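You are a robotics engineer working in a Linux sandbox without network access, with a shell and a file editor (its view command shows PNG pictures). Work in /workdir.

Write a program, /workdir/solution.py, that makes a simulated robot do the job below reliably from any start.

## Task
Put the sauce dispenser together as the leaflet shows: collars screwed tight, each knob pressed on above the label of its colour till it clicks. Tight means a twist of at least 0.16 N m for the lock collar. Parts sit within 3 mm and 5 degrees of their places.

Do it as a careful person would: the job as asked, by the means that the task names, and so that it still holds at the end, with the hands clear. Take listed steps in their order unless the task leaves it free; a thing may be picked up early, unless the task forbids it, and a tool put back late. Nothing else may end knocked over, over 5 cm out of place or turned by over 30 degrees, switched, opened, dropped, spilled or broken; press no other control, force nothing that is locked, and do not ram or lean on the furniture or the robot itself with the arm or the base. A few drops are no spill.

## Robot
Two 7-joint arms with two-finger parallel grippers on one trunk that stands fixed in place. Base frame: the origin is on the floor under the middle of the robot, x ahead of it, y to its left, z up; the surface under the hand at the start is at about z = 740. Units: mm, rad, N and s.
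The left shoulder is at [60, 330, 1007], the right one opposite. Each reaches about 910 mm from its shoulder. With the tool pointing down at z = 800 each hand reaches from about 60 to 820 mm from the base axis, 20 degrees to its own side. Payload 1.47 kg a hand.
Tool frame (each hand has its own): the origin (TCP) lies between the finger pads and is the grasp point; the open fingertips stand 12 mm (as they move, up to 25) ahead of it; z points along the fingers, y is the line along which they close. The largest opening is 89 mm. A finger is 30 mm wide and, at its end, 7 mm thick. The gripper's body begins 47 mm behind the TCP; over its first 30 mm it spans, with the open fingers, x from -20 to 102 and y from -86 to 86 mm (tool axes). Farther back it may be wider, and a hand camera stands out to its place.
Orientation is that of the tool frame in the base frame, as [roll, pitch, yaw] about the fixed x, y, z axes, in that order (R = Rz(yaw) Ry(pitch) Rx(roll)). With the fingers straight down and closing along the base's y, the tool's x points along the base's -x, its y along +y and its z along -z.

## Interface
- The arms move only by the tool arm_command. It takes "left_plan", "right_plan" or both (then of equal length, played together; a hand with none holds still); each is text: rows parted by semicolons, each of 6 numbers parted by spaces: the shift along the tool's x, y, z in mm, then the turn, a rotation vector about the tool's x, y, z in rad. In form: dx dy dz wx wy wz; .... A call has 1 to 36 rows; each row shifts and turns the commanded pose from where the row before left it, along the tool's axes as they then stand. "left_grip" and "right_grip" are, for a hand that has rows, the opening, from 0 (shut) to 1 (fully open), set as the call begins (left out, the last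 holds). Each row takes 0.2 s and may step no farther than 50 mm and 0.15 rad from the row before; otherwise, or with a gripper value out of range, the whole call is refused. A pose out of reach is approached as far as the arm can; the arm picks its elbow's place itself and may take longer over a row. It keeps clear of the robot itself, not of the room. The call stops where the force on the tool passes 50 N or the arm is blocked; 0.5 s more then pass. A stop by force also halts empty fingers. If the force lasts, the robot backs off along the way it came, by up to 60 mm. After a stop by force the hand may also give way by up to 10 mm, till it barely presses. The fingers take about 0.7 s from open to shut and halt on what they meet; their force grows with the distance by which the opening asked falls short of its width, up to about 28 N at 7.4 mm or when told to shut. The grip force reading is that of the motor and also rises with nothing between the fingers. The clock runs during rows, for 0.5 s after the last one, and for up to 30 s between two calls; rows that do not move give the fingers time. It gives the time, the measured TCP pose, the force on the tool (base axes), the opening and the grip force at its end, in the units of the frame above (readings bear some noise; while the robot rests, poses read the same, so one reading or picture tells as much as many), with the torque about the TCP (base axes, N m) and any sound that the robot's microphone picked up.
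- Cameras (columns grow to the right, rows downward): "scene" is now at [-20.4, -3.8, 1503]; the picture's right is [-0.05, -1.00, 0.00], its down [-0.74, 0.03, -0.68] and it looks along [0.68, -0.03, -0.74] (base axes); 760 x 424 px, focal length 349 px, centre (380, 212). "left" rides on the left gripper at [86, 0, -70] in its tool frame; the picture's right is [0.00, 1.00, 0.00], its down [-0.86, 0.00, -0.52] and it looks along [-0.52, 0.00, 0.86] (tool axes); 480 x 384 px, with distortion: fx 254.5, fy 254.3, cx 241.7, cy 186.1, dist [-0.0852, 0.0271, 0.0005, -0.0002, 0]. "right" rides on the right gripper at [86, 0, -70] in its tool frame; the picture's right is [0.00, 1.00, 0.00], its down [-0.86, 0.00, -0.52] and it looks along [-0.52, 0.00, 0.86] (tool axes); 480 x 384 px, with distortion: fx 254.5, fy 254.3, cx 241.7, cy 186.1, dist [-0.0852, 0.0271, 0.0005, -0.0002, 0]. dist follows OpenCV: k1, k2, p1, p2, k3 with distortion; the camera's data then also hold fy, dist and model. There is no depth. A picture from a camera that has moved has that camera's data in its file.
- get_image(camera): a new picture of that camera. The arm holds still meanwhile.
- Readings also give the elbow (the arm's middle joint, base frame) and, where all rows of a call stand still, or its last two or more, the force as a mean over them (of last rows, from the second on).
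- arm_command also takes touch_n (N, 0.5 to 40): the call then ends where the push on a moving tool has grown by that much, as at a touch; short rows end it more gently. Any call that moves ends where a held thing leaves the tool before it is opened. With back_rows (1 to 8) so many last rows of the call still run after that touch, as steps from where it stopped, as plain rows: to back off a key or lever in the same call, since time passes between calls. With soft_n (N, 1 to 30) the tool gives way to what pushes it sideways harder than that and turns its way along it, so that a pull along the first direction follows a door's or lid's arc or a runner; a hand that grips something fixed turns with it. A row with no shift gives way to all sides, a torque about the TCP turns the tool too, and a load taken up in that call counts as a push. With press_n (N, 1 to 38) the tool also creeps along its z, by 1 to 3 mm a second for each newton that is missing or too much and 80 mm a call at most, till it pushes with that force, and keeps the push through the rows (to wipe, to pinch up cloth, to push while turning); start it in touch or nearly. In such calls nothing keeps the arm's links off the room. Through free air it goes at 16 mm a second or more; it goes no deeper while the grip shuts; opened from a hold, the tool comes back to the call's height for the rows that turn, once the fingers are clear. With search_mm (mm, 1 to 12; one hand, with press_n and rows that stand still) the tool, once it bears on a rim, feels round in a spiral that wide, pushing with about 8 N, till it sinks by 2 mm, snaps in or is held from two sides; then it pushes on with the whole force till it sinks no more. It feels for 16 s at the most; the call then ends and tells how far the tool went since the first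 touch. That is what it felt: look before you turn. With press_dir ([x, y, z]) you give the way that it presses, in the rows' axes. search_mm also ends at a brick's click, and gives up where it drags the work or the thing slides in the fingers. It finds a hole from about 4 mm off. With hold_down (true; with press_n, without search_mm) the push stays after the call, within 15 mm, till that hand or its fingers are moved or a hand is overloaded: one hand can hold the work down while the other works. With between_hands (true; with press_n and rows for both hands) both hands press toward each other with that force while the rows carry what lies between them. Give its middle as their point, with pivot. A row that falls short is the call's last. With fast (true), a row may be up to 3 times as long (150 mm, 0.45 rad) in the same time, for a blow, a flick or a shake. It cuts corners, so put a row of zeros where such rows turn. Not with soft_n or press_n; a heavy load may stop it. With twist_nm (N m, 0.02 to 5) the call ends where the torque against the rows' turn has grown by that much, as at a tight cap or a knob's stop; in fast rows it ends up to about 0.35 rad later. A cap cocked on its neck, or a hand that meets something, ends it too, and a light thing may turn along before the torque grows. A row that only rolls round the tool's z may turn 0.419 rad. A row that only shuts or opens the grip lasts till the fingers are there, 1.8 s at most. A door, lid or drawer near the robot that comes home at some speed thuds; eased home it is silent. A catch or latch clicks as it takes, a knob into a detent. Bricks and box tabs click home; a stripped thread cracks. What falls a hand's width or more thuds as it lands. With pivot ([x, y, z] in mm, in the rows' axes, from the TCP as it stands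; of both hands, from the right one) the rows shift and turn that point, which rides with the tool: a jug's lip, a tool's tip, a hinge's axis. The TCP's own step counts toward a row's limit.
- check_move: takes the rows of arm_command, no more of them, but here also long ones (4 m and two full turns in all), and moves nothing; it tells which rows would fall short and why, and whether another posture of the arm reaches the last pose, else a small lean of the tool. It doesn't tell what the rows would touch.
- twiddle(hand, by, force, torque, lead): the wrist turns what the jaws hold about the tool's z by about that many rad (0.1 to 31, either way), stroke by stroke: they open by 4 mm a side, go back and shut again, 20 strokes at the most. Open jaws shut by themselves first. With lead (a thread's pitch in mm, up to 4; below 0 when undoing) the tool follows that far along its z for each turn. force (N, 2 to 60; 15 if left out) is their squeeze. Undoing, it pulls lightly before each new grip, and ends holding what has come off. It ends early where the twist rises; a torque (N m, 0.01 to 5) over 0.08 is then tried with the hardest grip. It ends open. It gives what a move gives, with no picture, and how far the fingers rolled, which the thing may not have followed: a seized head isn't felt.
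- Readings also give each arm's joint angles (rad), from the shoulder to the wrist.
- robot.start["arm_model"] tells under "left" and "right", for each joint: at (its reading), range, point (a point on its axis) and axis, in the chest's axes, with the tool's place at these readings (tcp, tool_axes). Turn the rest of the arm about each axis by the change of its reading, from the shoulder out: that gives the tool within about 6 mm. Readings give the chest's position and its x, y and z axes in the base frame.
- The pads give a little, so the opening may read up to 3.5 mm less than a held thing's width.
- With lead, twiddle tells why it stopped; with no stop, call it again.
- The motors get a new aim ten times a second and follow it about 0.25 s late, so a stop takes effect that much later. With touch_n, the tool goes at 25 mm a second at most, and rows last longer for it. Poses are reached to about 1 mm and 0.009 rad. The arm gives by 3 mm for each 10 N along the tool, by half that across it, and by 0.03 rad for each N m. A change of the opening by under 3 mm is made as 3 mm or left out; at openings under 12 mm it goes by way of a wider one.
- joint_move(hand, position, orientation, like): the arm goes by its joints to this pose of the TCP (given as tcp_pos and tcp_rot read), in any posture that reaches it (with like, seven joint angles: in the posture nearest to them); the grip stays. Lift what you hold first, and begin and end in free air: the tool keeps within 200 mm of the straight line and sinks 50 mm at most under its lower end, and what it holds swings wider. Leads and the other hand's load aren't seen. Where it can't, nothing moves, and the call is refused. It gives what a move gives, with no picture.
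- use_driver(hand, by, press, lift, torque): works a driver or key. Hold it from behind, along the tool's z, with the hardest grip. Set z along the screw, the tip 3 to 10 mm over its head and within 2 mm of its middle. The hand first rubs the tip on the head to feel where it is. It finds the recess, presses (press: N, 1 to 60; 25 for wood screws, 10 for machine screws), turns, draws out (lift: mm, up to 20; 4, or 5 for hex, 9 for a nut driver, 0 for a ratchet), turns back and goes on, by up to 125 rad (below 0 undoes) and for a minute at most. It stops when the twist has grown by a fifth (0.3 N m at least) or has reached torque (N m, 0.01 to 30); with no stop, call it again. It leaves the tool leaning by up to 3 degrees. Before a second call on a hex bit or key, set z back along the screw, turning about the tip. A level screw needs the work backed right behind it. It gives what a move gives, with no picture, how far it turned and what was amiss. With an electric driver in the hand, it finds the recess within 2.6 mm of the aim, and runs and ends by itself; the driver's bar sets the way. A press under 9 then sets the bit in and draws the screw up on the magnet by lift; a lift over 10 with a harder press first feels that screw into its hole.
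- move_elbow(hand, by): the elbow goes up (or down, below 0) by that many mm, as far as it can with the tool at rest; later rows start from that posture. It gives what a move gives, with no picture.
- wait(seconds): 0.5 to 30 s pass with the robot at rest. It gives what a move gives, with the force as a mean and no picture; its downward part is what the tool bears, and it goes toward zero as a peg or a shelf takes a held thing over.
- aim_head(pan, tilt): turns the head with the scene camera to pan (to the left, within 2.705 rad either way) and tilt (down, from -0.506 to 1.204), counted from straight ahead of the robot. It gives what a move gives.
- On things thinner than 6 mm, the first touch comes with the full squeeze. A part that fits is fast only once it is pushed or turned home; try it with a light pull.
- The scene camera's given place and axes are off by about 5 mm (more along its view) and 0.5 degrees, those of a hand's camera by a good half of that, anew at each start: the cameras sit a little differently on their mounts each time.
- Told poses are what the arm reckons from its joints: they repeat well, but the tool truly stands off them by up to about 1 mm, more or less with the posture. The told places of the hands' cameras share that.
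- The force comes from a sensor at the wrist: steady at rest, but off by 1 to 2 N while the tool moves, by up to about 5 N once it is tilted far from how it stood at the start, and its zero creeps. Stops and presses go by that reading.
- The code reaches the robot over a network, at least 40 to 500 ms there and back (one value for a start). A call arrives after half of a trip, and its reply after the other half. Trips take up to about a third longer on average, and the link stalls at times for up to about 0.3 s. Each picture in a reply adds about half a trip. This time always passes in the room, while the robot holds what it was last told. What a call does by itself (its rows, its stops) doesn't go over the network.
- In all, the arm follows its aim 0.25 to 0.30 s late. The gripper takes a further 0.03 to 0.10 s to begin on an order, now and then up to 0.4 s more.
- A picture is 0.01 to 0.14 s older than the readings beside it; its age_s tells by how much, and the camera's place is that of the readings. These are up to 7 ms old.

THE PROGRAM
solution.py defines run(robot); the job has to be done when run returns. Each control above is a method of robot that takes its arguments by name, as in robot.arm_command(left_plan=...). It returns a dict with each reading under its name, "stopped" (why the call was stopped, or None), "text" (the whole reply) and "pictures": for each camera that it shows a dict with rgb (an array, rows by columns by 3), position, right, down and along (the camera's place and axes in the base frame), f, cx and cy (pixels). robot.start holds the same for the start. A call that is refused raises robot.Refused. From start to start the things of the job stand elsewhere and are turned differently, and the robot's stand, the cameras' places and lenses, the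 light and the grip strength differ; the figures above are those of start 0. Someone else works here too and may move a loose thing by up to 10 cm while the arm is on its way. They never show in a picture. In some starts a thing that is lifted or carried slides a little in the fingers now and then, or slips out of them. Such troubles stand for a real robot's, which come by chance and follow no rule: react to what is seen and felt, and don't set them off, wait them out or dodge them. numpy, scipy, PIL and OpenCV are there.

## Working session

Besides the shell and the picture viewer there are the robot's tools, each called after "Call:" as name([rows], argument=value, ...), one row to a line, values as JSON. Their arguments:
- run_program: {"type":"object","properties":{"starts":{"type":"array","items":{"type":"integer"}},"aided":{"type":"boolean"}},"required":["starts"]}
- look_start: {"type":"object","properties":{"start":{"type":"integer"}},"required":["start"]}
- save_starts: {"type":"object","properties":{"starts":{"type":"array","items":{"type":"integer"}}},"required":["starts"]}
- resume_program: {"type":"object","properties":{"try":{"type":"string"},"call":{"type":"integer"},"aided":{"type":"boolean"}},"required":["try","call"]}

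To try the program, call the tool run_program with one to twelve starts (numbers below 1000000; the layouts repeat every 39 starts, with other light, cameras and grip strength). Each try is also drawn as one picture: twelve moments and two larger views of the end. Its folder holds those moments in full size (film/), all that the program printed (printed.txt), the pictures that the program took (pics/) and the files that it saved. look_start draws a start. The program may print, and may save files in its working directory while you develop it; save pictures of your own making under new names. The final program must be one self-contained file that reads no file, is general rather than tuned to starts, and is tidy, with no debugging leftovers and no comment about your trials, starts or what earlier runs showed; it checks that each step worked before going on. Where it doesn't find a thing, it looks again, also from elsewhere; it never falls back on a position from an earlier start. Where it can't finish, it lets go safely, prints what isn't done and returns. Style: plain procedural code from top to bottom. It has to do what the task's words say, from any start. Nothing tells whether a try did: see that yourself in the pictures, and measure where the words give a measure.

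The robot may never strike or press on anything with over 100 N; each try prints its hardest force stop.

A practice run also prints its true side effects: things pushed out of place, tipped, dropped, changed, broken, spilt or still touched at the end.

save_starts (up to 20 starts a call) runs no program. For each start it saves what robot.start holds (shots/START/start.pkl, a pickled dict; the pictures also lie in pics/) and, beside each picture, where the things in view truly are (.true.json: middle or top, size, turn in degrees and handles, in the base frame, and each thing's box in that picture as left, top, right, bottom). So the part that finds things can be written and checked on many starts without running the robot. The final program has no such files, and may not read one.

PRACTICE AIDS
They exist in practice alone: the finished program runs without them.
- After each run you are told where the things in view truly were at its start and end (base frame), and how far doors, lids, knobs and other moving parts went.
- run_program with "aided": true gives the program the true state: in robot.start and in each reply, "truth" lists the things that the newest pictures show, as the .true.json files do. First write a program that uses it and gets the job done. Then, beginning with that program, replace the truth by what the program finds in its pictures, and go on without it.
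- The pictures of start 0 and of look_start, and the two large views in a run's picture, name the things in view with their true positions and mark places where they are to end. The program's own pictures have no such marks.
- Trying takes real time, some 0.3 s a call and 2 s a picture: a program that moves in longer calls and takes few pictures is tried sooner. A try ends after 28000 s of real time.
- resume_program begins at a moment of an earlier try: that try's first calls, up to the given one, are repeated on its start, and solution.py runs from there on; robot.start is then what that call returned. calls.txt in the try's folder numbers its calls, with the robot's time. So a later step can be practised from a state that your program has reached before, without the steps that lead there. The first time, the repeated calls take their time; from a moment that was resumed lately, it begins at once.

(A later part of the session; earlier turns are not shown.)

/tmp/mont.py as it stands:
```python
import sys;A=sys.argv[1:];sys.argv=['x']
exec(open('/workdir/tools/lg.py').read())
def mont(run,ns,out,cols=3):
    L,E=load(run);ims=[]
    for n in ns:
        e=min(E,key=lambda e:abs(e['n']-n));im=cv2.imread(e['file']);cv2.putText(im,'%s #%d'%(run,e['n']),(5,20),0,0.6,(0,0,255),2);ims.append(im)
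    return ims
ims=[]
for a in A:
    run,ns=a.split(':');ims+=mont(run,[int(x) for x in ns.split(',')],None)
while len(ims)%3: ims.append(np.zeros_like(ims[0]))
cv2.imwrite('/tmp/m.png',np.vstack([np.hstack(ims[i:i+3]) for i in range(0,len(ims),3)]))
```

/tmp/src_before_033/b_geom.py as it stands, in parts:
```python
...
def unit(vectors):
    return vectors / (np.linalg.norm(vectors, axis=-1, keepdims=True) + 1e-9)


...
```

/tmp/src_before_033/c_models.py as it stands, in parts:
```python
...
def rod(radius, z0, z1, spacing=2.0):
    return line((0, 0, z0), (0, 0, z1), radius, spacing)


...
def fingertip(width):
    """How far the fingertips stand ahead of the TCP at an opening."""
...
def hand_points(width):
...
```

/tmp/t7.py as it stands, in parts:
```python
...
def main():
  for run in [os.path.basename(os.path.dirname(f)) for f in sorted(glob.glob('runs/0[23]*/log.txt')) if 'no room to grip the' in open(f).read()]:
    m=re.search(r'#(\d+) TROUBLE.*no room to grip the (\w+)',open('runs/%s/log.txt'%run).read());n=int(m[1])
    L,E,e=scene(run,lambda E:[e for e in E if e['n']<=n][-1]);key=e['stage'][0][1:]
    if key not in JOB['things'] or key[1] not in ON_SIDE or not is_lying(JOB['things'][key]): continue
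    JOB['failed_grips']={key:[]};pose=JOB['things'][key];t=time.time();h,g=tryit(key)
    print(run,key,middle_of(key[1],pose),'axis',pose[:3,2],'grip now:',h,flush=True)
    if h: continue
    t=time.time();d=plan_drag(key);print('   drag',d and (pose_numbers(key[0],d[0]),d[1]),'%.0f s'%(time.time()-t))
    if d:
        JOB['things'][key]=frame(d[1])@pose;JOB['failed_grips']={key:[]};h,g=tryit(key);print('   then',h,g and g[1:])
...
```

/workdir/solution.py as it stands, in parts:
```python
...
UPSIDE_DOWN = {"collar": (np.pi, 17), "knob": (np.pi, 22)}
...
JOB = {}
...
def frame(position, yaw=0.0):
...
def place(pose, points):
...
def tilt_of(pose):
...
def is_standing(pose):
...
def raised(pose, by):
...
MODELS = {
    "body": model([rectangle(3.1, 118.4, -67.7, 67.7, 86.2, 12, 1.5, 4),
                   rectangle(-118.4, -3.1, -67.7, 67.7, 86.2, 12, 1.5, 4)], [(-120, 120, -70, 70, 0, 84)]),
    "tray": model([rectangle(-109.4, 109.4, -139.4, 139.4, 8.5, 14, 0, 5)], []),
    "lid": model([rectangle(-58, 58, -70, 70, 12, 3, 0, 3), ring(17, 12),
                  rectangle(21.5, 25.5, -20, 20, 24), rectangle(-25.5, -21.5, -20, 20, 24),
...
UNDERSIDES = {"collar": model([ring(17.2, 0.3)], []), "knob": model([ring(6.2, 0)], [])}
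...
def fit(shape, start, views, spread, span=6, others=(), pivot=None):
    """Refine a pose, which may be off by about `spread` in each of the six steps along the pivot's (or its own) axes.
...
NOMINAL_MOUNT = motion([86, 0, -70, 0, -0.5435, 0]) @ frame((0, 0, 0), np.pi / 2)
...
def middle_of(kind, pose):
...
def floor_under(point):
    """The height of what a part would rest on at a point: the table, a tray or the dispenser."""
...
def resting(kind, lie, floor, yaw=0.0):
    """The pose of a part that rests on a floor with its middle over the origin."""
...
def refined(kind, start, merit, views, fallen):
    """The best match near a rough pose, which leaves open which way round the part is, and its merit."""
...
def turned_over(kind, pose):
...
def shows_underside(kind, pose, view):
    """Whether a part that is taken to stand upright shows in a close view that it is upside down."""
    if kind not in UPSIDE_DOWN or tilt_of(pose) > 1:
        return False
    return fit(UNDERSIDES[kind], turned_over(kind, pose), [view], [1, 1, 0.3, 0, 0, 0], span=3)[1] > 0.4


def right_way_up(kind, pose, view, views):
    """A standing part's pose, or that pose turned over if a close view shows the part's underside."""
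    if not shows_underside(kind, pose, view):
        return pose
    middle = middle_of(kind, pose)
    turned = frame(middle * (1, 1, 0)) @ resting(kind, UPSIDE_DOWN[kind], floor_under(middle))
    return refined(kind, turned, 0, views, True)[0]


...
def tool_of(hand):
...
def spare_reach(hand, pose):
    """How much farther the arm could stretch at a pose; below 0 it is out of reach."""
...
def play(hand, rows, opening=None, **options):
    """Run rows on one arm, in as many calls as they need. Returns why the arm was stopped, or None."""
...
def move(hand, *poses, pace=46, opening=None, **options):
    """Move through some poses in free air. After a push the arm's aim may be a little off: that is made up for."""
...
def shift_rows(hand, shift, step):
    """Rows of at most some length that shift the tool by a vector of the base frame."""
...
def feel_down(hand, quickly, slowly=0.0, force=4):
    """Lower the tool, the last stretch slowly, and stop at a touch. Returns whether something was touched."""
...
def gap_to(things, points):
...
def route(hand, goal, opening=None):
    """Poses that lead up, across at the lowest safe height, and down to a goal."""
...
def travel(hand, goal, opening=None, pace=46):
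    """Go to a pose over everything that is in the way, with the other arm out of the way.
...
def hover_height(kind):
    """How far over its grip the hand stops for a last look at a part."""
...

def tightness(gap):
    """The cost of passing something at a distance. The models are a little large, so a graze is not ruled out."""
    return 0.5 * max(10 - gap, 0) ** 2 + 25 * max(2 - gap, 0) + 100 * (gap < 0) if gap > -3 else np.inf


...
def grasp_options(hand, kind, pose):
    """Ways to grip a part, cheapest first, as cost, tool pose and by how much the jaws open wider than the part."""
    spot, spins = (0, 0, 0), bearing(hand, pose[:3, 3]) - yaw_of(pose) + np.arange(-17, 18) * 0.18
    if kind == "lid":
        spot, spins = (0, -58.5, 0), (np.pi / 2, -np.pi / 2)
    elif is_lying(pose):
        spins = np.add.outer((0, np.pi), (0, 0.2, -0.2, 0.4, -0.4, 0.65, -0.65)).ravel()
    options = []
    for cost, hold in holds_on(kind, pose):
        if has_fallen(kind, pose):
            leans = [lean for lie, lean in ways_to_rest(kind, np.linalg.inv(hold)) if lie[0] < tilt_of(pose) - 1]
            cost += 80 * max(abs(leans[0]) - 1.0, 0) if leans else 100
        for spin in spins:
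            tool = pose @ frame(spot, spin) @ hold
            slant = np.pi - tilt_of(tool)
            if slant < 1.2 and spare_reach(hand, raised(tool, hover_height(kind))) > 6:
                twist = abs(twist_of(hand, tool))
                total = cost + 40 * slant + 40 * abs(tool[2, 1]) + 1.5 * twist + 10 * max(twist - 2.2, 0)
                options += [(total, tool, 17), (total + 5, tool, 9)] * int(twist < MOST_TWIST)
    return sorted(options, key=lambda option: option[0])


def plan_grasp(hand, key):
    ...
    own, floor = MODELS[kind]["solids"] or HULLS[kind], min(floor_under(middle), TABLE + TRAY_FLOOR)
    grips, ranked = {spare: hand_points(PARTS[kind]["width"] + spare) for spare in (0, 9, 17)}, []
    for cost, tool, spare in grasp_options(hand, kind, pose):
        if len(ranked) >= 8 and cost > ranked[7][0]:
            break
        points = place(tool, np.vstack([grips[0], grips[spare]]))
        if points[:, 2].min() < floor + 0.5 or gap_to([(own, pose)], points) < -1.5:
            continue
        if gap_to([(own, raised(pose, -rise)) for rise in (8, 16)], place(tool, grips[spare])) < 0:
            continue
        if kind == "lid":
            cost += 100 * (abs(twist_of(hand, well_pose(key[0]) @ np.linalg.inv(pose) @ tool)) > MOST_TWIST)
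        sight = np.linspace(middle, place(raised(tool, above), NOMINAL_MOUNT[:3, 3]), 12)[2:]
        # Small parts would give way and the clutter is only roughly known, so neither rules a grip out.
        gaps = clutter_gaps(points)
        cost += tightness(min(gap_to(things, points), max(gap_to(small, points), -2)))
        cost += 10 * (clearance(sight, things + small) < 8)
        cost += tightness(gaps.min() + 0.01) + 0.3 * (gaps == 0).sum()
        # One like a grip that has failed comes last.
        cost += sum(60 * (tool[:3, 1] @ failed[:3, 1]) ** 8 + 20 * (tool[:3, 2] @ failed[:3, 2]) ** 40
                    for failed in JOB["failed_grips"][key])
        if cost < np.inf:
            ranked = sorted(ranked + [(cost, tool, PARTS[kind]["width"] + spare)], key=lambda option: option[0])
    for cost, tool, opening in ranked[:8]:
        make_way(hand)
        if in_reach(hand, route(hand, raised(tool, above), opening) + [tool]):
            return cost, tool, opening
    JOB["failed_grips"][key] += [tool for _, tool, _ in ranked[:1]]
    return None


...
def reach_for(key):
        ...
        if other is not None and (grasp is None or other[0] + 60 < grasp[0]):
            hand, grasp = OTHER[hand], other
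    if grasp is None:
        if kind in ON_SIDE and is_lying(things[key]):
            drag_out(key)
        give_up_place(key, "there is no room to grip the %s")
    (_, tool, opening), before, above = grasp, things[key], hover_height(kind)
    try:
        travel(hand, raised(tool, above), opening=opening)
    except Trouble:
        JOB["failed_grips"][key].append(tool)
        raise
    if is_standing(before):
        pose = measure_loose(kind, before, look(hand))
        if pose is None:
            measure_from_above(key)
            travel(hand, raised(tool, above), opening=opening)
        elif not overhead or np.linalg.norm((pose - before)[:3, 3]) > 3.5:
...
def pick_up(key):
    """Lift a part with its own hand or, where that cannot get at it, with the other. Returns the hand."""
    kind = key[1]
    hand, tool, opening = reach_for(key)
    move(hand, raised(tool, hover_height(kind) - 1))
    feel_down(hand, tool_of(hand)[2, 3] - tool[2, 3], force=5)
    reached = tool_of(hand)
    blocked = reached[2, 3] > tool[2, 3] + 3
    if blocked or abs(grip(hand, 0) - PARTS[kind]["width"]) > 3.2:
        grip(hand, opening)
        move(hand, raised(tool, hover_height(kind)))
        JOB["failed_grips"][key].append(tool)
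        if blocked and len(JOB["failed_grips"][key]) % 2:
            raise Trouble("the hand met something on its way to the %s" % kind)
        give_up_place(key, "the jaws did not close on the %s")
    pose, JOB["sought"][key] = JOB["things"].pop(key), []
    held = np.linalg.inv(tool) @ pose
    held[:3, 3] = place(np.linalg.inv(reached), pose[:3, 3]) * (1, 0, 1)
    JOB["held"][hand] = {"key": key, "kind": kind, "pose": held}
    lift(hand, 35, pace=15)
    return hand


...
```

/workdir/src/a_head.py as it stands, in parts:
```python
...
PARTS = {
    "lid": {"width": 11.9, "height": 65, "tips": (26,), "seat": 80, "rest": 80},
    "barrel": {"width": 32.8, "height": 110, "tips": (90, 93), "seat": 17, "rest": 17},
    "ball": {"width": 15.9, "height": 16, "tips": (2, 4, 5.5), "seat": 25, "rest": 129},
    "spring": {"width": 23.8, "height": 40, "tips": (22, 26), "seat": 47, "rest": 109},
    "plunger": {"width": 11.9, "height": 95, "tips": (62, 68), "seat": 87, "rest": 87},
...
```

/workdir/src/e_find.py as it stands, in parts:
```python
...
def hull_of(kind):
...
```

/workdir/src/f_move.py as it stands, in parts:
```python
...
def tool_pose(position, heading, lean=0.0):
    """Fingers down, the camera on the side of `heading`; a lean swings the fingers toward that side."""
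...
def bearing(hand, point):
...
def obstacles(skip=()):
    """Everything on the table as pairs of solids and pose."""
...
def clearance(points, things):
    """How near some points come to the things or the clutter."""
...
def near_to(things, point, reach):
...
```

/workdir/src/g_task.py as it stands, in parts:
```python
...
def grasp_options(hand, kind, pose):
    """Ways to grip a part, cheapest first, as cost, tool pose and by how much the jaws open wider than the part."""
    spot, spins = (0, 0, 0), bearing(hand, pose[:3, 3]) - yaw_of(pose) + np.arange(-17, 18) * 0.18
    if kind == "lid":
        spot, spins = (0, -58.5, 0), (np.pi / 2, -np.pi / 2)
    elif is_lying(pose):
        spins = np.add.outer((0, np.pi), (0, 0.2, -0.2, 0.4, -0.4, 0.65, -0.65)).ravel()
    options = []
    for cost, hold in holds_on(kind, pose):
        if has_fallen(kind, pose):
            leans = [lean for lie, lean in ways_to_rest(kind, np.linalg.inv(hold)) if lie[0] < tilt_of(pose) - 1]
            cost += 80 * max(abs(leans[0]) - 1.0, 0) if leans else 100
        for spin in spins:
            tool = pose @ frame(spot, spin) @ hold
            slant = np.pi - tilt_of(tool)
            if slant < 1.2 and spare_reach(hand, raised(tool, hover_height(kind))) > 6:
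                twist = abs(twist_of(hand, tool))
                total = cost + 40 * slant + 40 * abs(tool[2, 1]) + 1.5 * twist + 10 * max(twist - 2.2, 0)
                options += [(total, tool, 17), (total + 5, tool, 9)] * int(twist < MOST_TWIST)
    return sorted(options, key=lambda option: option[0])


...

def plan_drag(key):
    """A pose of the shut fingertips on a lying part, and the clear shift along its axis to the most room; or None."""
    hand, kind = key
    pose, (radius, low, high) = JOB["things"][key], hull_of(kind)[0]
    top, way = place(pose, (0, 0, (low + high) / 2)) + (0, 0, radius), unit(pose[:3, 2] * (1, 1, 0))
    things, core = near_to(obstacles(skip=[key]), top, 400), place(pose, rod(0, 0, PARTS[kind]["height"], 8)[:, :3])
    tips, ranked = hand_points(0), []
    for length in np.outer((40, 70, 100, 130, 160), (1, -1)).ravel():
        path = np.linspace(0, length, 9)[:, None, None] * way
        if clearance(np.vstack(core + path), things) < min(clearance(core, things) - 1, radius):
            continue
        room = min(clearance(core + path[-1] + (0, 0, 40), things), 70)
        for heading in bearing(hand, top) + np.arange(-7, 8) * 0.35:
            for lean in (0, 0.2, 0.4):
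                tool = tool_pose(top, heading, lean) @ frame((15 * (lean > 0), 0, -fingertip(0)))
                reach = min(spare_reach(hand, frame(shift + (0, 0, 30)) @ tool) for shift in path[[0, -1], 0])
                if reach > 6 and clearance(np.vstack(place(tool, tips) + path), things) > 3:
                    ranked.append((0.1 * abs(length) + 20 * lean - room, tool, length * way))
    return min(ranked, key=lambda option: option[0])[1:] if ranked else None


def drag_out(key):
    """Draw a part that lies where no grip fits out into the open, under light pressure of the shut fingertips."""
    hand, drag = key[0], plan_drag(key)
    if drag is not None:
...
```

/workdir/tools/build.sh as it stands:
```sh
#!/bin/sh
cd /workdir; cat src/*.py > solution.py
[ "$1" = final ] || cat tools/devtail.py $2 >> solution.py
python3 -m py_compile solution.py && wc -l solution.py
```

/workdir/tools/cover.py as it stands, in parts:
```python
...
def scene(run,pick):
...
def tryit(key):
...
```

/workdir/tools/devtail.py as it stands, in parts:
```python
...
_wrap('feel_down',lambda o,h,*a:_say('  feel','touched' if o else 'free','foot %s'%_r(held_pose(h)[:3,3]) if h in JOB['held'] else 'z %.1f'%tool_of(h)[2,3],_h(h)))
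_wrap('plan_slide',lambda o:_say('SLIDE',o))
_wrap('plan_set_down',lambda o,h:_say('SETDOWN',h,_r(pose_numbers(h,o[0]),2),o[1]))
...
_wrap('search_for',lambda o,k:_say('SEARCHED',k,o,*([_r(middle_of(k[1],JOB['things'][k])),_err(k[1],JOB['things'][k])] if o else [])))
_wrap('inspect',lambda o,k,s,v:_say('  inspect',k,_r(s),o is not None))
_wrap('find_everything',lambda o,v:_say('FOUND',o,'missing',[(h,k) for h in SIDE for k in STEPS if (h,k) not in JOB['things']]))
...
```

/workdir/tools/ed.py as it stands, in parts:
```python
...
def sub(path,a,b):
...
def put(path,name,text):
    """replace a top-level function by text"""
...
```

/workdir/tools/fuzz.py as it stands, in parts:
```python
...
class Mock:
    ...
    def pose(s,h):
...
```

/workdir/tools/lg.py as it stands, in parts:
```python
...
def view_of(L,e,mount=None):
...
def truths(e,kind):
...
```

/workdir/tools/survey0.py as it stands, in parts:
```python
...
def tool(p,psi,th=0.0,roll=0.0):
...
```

```bash
cd /workdir; cat > /tmp/e3.py <<'EOF'
exec(open('/workdir/tools/ed.py').read())
sub(E,'''    return fit(UNDERSIDES[kind], turned_over(kind, pose), [view], [1, 1, 0.3, 0, 0, 0], span=3)[1] > 0.4''',
'''    turned = fit(MODELS[kind], turned_over(kind, pose), [view], [2, 2, 4, 0.03, 0.03, 0], span=12)[0]
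    return fit(UNDERSIDES[kind], turned, [view], [1, 1, 0.3, 0, 0, 0], span=3)[1] > 0.4''')
sub(E,'''    turned = frame(middle * (1, 1, 0)) @ resting(kind, UPSIDE_DOWN[kind], floor_under(middle))
    return refined(kind, turned, 0, views, True)[0]''','''    flat = frame(middle * (1, 1, 0)) @ resting(kind, UPSIDE_DOWN[kind], floor_under(middle))
    return refined(kind, flat if is_standing(pose) else turned_over(kind, pose), 0, views, True)[0]''')
sub(G,'''def tightness(gap):''','''def drawn_back(tool, by):
    """A grip's pose raised by some height, along the fingers' faces so that the part stays midway between them."""
    way = (0, 0, 1) - tool[2, 1] * tool[:3, 1]
    return frame(by * way / way[2]) @ tool


def tightness(gap):''')
sub(G,"spare_reach(hand, raised(tool, hover_height(kind))) > 6","spare_reach(hand, drawn_back(tool, hover_height(kind))) > 6")
sub(G,"if gap_to([(own, raised(pose, -rise)) for rise in (8, 16)], place(tool, grips[spare])) < 0:","if min(gap_to([(own, pose)], place(drawn_back(tool, rise), grips[spare])) for rise in (8, 16)) < 0:")
sub(G,"place(raised(tool, above), NOMINAL_MOUNT[:3, 3])","place(drawn_back(tool, above), NOMINAL_MOUNT[:3, 3])")
sub(G,"route(hand, raised(tool, above), opening) + [tool]","route(hand, drawn_back(tool, above), opening) + [tool]")
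sub(G,'''    try:
        travel(hand, raised(tool, above), opening=opening)''','''    try:
        travel(hand, drawn_back(tool, above), opening=opening)''')
sub(G,'''            travel(hand, raised(tool, above), opening=opening)
        elif''','''            travel(hand, drawn_back(tool, above), opening=opening)
        elif''')
sub(G,'''    move(hand, raised(tool, hover_height(kind) - 1))
    feel_down(hand, tool_of(hand)[2, 3] - tool[2, 3], force=5)
''','''    move(hand, drawn_back(tool, hover_height(kind) - 1))
    way_in = tool - drawn_back(tool, tool_of(hand)[2, 3] - tool[2, 3])
    play(hand, shift_rows(hand, way_in[:3, 3], 4.8), touch_n=5)
''')
sub(G,"        move(hand, raised(tool, hover_height(kind)))","        move(hand, drawn_back(tool, hover_height(kind)))")
EOF
python3 /tmp/e3.py; tools/build.sh final; grep -n "raised(tool, \(above\|hover\)" solution.py; python3 /tmp/t7.py; cat > /tmp/t9.py <<'EOF'
import sys;sys.argv=['x'];exec(open('tools/cover.py').read().split("if __name__=='__main__':\n    if")[0])
def main():
    run='033_start157';key=('left','knob')
    L,E,e=scene(run,lambda E:[e for e in E if e['n']==602][0]);pose=e['things'][key]
    views=[view_of(L,x) for x in E if 574<x['n']<=599];p=right_way_up('knob',pose,views[-1],views)
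    print(middle_of('knob',p),np.degrees(tilt_of(p)),truths(e,'knob'))
    JOB['things'][key]=p;JOB['failed_grips']={key:[]};print(tryit(key))
main()
EOF
python3 /tmp/t9.py
```

```text
2113 solution.py
026_start64 ('right', 'barrel') [724.83   5.41 758.99] axis [0.44 0.89 0.05] grip now: left
026_start65 ('left', 'barrel') [633.4    8.15 768.28] axis [-0.95 -0.31  0.11] grip now: left
026_start66 ('left', 'plunger') [610.42 159.36 749.69] axis [-1.    0.   -0.09] grip now: None
   drag None 3 s
026_start68 ('left', 'barrel') [797.19  93.64 765.54] axis [0.03 1.   0.05] grip now: left
027_start75 ('right', 'plunger') [ 536.35 -104.49  749.69] axis [-0.99 -0.12 -0.09] grip now: None
   drag (array([576.87, -99.37, 790.18,  -1.68,  -0.  ,   0.  ]), array([-158.74,  -20.04,   -0.  ])) 3 s
   then right (28.9, np.float64(45.26481397831441))
029_start119 ('right', 'plunger') [ 643.2  -120.61  749.45] axis [-0.45 -0.89 -0.09] grip now: None
   drag (array([671.61, -83.83, 792.45,   0.04,   0.01,  -0.2 ]), array([45.36, 89.12,  0.  ])) 1 s
   then right (20.9, np.float64(133.64079476100022))
029_start128 ('left', 'plunger') [605.31 121.08 753.73] axis [-0.85 -0.53  0.06] grip now: None
   drag None 0 s
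032_start153 ('right', 'plunger') [546.71 -92.91 749.94] axis [-1.    0.01 -0.09] grip now: None
   drag (array([587.55, -93.15, 790.44,  -1.33,   0.  ,   0.  ]), array([130.  ,  -0.78,   0.  ])) 2 s
   then right (20.9, np.float64(176.0251792275882))
033_start151 ('left', 'barrel') [ 432.34 -183.27  758.57] axis [-0.58  0.81  0.05] grip now: None
   drag (array([ 432.34, -183.27,  799.79,   -3.39,    0.  ,    0.  ]), array([-75.67, 105.71,   0.  ])) 2 s
   then None None
033_start155 ('right', 'plunger') [ 606.17 -139.6   749.68] axis [-0.97 -0.24 -0.09] grip now: None
   drag None 0 s
[781.15 123.21 762.64] 138.45632616033836 [{'name': 'red pump knob', 'centre': [780.0, 124.0, 757.0], 'size': [36.0, 36.0, 23.0], 'yaw': 116.0, 'tilt': 138, 'foot_top_z': [736.0, 779.0]}, {'name': 'yellow pump knob', 'centre': [541.0, -278.0, 755.0], 'size': [36.0, 36.0, 23.0], 'yaw': 176.0, 'tilt': 0, 'foot_top_z': [744.0, 767.0]}]
('left', (array([[  0.09,  -0.52,   0.85, 762.9 ],
       [ -0.78,  -0.56,  -0.26, 119.4 ],
       [  0.61,  -0.64,  -0.46, 780.59],
       [  0.  ,   0.  ,   0.  ,   1.  ]]), 44.6, np.float64(414.2200017888639)))
```

```bash
cd /workdir; cat > /tmp/e4.py <<'EOF'
exec(open('/workdir/tools/ed.py').read())
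put(G,'plan_drag','''def plan_drag(key):
    """A pose of the shut fingertips on a lying part, and a shift that takes the part to more room; or None.

    The shift runs nearly along the part's axis, since the part would roll from under the fingers otherwise.
    """
    hand, kind = key
    pose, (radius, low, high) = JOB["things"][key], hull_of(kind)[0]
    top, tips = place(pose, (0, 0, (low + high) / 2)) + (0, 0, radius), hand_points(0)
    things, core = near_to(obstacles(skip=[key]), top, 400), place(pose, rod(0, 0, PARTS[kind]["height"], 8)[:, :3])
    tools = [tool_pose(top, bearing(hand, top) + twist, lean) @ frame((12 * np.sign(lean), 0, -fingertip(0)))
             for lean in (0, 0.2, -0.2, 0.4, -0.4, 0.6, -0.6) for twist in np.arange(-7, 8) * 0.35]
    tools = [tool for tool in tools if clearance(place(tool, tips), things) > 3]
    shifts = [length * place(frame((0, 0, 0), turn), unit(pose[:3, 2] * (1, 1, 0)))
              for length in np.outer((40, 70, 100, 130, 160), (1, -1)).ravel() for turn in np.arange(-3, 4) * 0.15]
    rooms = [min(clearance(core + shift + (0, 0, 60), things), 75) - 0.1 * np.linalg.norm(shift) for shift in shifts]
    least = min(clearance(core, things) - 1, 4)
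    for shift in np.array(shifts)[np.argsort(rooms)[::-1][:35]]:
        path = np.linspace(0, shift, 9)[:, None]
        for tool in tools if clearance(np.vstack(core + path), things) > least else ():
            reach = min(spare_reach(hand, raised(end, 30)) for end in (tool, frame(shift) @ tool))
            if reach > 6 and clearance(np.vstack(place(tool, tips) + path), things) > 3:
                return tool, shift
    return None
''')
EOF
python3 /tmp/e4.py; tools/build.sh final; python3 /tmp/t7.py; grep -n "def in_reach" -A6 tools/alllay.py tools/cover.py tools/dev.py | head -20;  grep -n "in_reach" tools/*.py | head -5; awk '/SEARCHED/{c++} c>=2' runs/033_start151/log.txt | head -8 | cut -c1-150
```

```text
2117 solution.py
026_start64 ('right', 'barrel') [724.83   5.41 758.99] axis [0.44 0.89 0.05] grip now: left
026_start65 ('left', 'barrel') [633.4    8.15 768.28] axis [-0.95 -0.31  0.11] grip now: left
026_start66 ('left', 'plunger') [610.42 159.36 749.69] axis [-1.    0.   -0.09] grip now: None
   drag None 0 s
026_start68 ('left', 'barrel') [797.19  93.64 765.54] axis [0.03 1.   0.05] grip now: left
027_start75 ('right', 'plunger') [ 536.35 -104.49  749.69] axis [-0.99 -0.12 -0.09] grip now: None
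   drag (array([576.87, -99.37, 790.18,  -1.68,  -0.  ,   0.  ]), array([-109.06,  -70.76,    0.  ])) 0 s
   then right (28.9, np.float64(44.988597976122044))
029_start119 ('right', 'plunger') [ 643.2  -120.61  749.45] axis [-0.45 -0.89 -0.09] grip now: None
   drag (array([668.68, -83.94, 791.85,   0.04,   0.01,  -0.2 ]), array([55.73, 42.36, -0.  ])) 0 s
   then right (28.9, np.float64(65.0677014815405))
029_start128 ('left', 'plunger') [605.31 121.08 753.73] axis [-0.85 -0.53  0.06] grip now: None
   drag (array([640.  , 142.8 , 788.22,  -2.06,  -0.  ,   0.  ]), array([53.23, 84.66, -0.  ])) 0 s
   then left (28.9, np.float64(34.99188798586377))
032_start153 ('right', 'plunger') [546.71 -92.91 749.94] axis [-1.    0.01 -0.09] grip now: None
   drag (array([587.55, -93.15, 790.44,  -1.33,   0.  ,   0.  ]), array([-144.49,  -68.73,    0.  ])) 0 s
   then right (28.9, np.float64(44.71649580815943))
033_start151 ('left', 'barrel') [ 432.34 -183.27  758.57] axis [-0.58  0.81  0.05] grip now: None
   drag (array([ 432.34, -183.27,  799.79,   -3.39,    0.  ,    0.  ]), array([-79.64,  60.48,   0.  ])) 0 s
   then None None
033_start155 ('right', 'plunger') [ 606.17 -139.6   749.68] axis [-0.97 -0.24 -0.09] grip now: None
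   drag None 0 s
 407.5 #213 SEARCHED ('left', 'barrel') True [355.3, -80.2, 758.9] err [-0.7, -0.2, -0.1] yaw 0.0 tilt 87.3/87
 420.8 #216   loose barrel q 0.67 [355.7, -80.1, 758.8] err [-0.3, -0.1, -0.2] yaw -0.0 tilt 87.3/87
 420.8 #217 GRASP left ('left', 'barrel') [320.21, -29.4, 772.59, -0.96, -0.41, -0.29] tw -0.02 open 50 cost 43
 427.3 #221   feel free z 772.5 F [-0.1, -0.7, -0.7] T [0.04, -0.04, 0.04] w 49.6
 430.2 #224 SETDOWN left [399.83, -21.54, 856.88, -1.59, 1.02, -0.01] (0.0, 0.0)
 441.7 #227   feel touched foot [401.2, -10.4, 740.8] F [1.9, 2.6, 1.9] T [-0.39, 0.15, 0.24] w 32.8
 451.9 #232 GRASP left ('left', 'barrel') [401.18, -10.25, 854.46, -0.78, 0.0, 0.0] tw 0.00 open 50 cost 0
 456.7 #235   loose barrel q 0.67 [401.9, -9.9, 794.5] err [-0.1, 0.1, -0.5] yaw -0.4 tilt 0.0/0
```

```bash
cd /workdir; cat > /tmp/t10.py <<'EOF'
import sys;sys.argv=['x'];exec(open('tools/cover.py').read().split("if __name__=='__main__':\n    if")[0])
def why(hand,key):
    kind,pose=key[1],JOB['things'][key];things=obstacles(skip=[key]);n=dict(all=0,floor=0,own=0,rise=0,flange=0,things=0,ok=0)
    own=MODELS[kind]['solids'];G={s:hand_points(PARTS[kind]['width']+s) for s in(0,9,17)}
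    for c,tool,sp in grasp_options(hand,kind,pose):
        P=place(tool,np.vstack([G[0],G[sp]]));n['all']+=1
        if P[:,2].min()<740.5: n['floor']+=1
        elif gap_to([(own,pose)],P)<-1.5: n['own']+=1
        elif min(gap_to([(own,pose)],place(drawn_back(tool,r),G[sp])) for r in(8,16))<0: n['rise']+=1
        elif gap_to(things,P)<-3: n['things']+=1
        else: n['ok']+=1
    print(hand,n)
def main():
    key=('left','barrel')
    for n in (178,216):
        L,E,e=scene('033_start151',lambda E:[e for e in E if e['n']<=n][-1]);JOB['failed_grips']={key:[]}
        pose=JOB['things'][key];print(middle_of('barrel',pose),pose[:3,:3].round(2).tolist())
        why('left',key);why('right',key);print(tryit(key))
    key=('right','plunger');L,E,e=scene('033_start155',lambda E:[e for e in E if e['n']<=395][-1]);pose=JOB['things'][key]
    print(JOB['things']['','body'][:3,3],[ (k,middle_of(k[1],p).round()) for k,p in JOB['things'].items() if k[0]=='right' and k[1] in PARTS],JOB['things']['right','tray'][:3,3])
main()
EOF
python3 /tmp/t10.py; grep -n "in_reach\|check_move" tools/alllay.py tools/dev.py | cut -c1-200; python3 /tmp/mont.py 033_start151:178 033_start155:395 026_start66:456
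```

```text
[ 432.34 -183.27  758.57] [[-0.81, 0.03, -0.58], [-0.58, -0.05, 0.81], [-0.0, 1.0, 0.05]]
left {'all': 2896, 'floor': 2896, 'own': 0, 'rise': 0, 'flange': 0, 'things': 0, 'ok': 0}
right {'all': 3836, 'floor': 3836, 'own': 0, 'rise': 0, 'flange': 0, 'things': 0, 'ok': 0}
(None, None)
[355.27 -80.18 758.94] [[-0.03, -0.82, -0.57], [0.04, -0.57, 0.82], [-1.0, 0.0, 0.05]]
left {'all': 7348, 'floor': 4834, 'own': 796, 'rise': 36, 'flange': 0, 'things': 88, 'ok': 1594}
right {'all': 13440, 'floor': 8984, 'own': 1328, 'rise': 68, 'flange': 0, 'things': 169, 'ok': 2891}
('left', (array([[  0.5 ,  -0.82,   0.28, 319.75],
       [ -0.72,  -0.57,  -0.39, -29.45],
       [  0.48,   0.  ,  -0.88, 772.75],
       [  0.  ,   0.  ,   0.  ,   1.  ]]), 49.8, np.float64(43.32131407808069)))
[571.42 -47.58 738.63] [(('right', 'knob'), array([ 446., -378.,  751.])), (('right', 'collar'), array([ 439., -318.,  748.])), (('right', 'lid'), array([632., -47., 853.])), (('right', 'barrel'), array([632., -46., 812.])), (('right', 'ball'), array([633., -47., 773.])), (('right', 'spring'), array([632., -46., 807.])), (('right', 'plunger'), array([ 606., -140.,  750.]))] [ 619.99 -284.46  740.  ]
tools/alllay.py:10:    def check_move(s,**k): return {'text':'every row is in reach'}
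```

View /tmp/m.png

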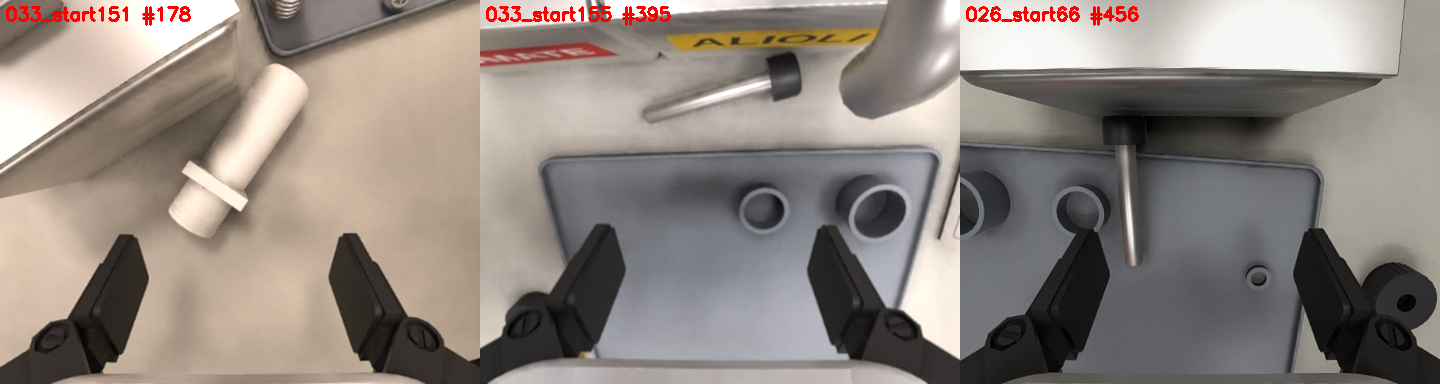

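```bash
cd /workdir; cat > /tmp/e5.py <<'EOF'
exec(open('/workdir/tools/ed.py').read())
sub(G,"""        spins = np.add.outer((0, np.pi), (0, 0.2, -0.2, 0.4, -0.4, 0.65, -0.65)).ravel()
""","""        upward = np.arctan2(pose[2, 1], pose[2, 0])
        spins = np.add.outer((upward, upward + np.pi), (0, 0.2, -0.2, 0.4, -0.4, 0.65, -0.65)).ravel()
""")
EOF
python3 /tmp/e5.py; tools/build.sh final; python3 /tmp/t10.py | head -9 | cut -c1-200; (timeout 500 python3 tools/cover.py plunger spring 2>&1 | tail -12) & timeout 500 python3 tools/cover.py barrel knob collar 2>&1 | tail -12; wait
```

```text
2118 solution.py
[ 432.34 -183.27  758.57] [[-0.81, 0.03, -0.58], [-0.58, -0.05, 0.81], [-0.0, 1.0, 0.05]]
left {'all': 6794, 'floor': 4670, 'own': 730, 'rise': 19, 'flange': 0, 'things': 1058, 'ok': 317}
right {'all': 13440, 'floor': 9180, 'own': 1300, 'rise': 42, 'flange': 0, 'things': 2406, 'ok': 512}
('left', (array([[   0.43,   -0.8 ,    0.42,  393.71],
       [  -0.77,   -0.56,   -0.29, -133.57],
       [   0.47,   -0.2 ,   -0.86,  774.15],
       [   0.  ,    0.  ,    0.  ,    1.  ]]), 49.8, np.float64(53.84267056110618)))
[355.27 -80.18 758.94] [[-0.03, -0.82, -0.57], [0.04, -0.57, 0.82], [-1.0, 0.0, 0.05]]
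left {'all': 7348, 'floor': 4834, 'own': 796, 'rise': 36, 'flange': 0, 'things': 88, 'ok': 1594}
  none 033_start162 ('right', 'plunger') [622.08 -87.61 749.71] body gap 5 dist 612
  none 032_start150 ('right', 'plunger') [689.53 -31.98 749.71] body gap 5 dist 697
  none 033_start153 ('right', 'plunger') [604.94 -98.42 749.71] body gap 9 dist 592
plunger 41 44 142s
  none 032_start156 ('left', 'spring') [629.34  70.81 752.  ] body gap 2 dist 626
  none 030_start210 ('right', 'spring') [ 538.8  -159.55  752.  ] body gap 1 dist 508
spring 44 46 104s
barrel 50 50 165s
knob 44 44 45s
collar 44 44 51s
```

```bash
cd /workdir; sed -i "s|_say('  inspect',k,_r(s),o is not None)|_say('  inspect',k,_r(middle_of(k[1],s)),o is not None)|" tools/devtail.py; sed -i "s|^_wrap('plan_slide'|_wrap('plan_drag',lambda o,k:_say('DRAG',k,o and _r(o[1])))\n_wrap('plan_slide'|" tools/devtail.py; tools/build.sh final; (timeout 400 python3 tools/fuzz.py 21 120 2>&1 | tail -3) & timeout 400 python3 tools/fuzz.py 31 120 2>&1 | tail -3; wait; awk 'length>120' solution.py; tools/build.sh dev tools/drops.py
```

```text
2118 solution.py
21 14 442 7 []
22 14 522 13 []
23 14 464 14 []
32 14 453 11 []
33 14 338 6 []
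34 14 366 11 []
2222 solution.py
```

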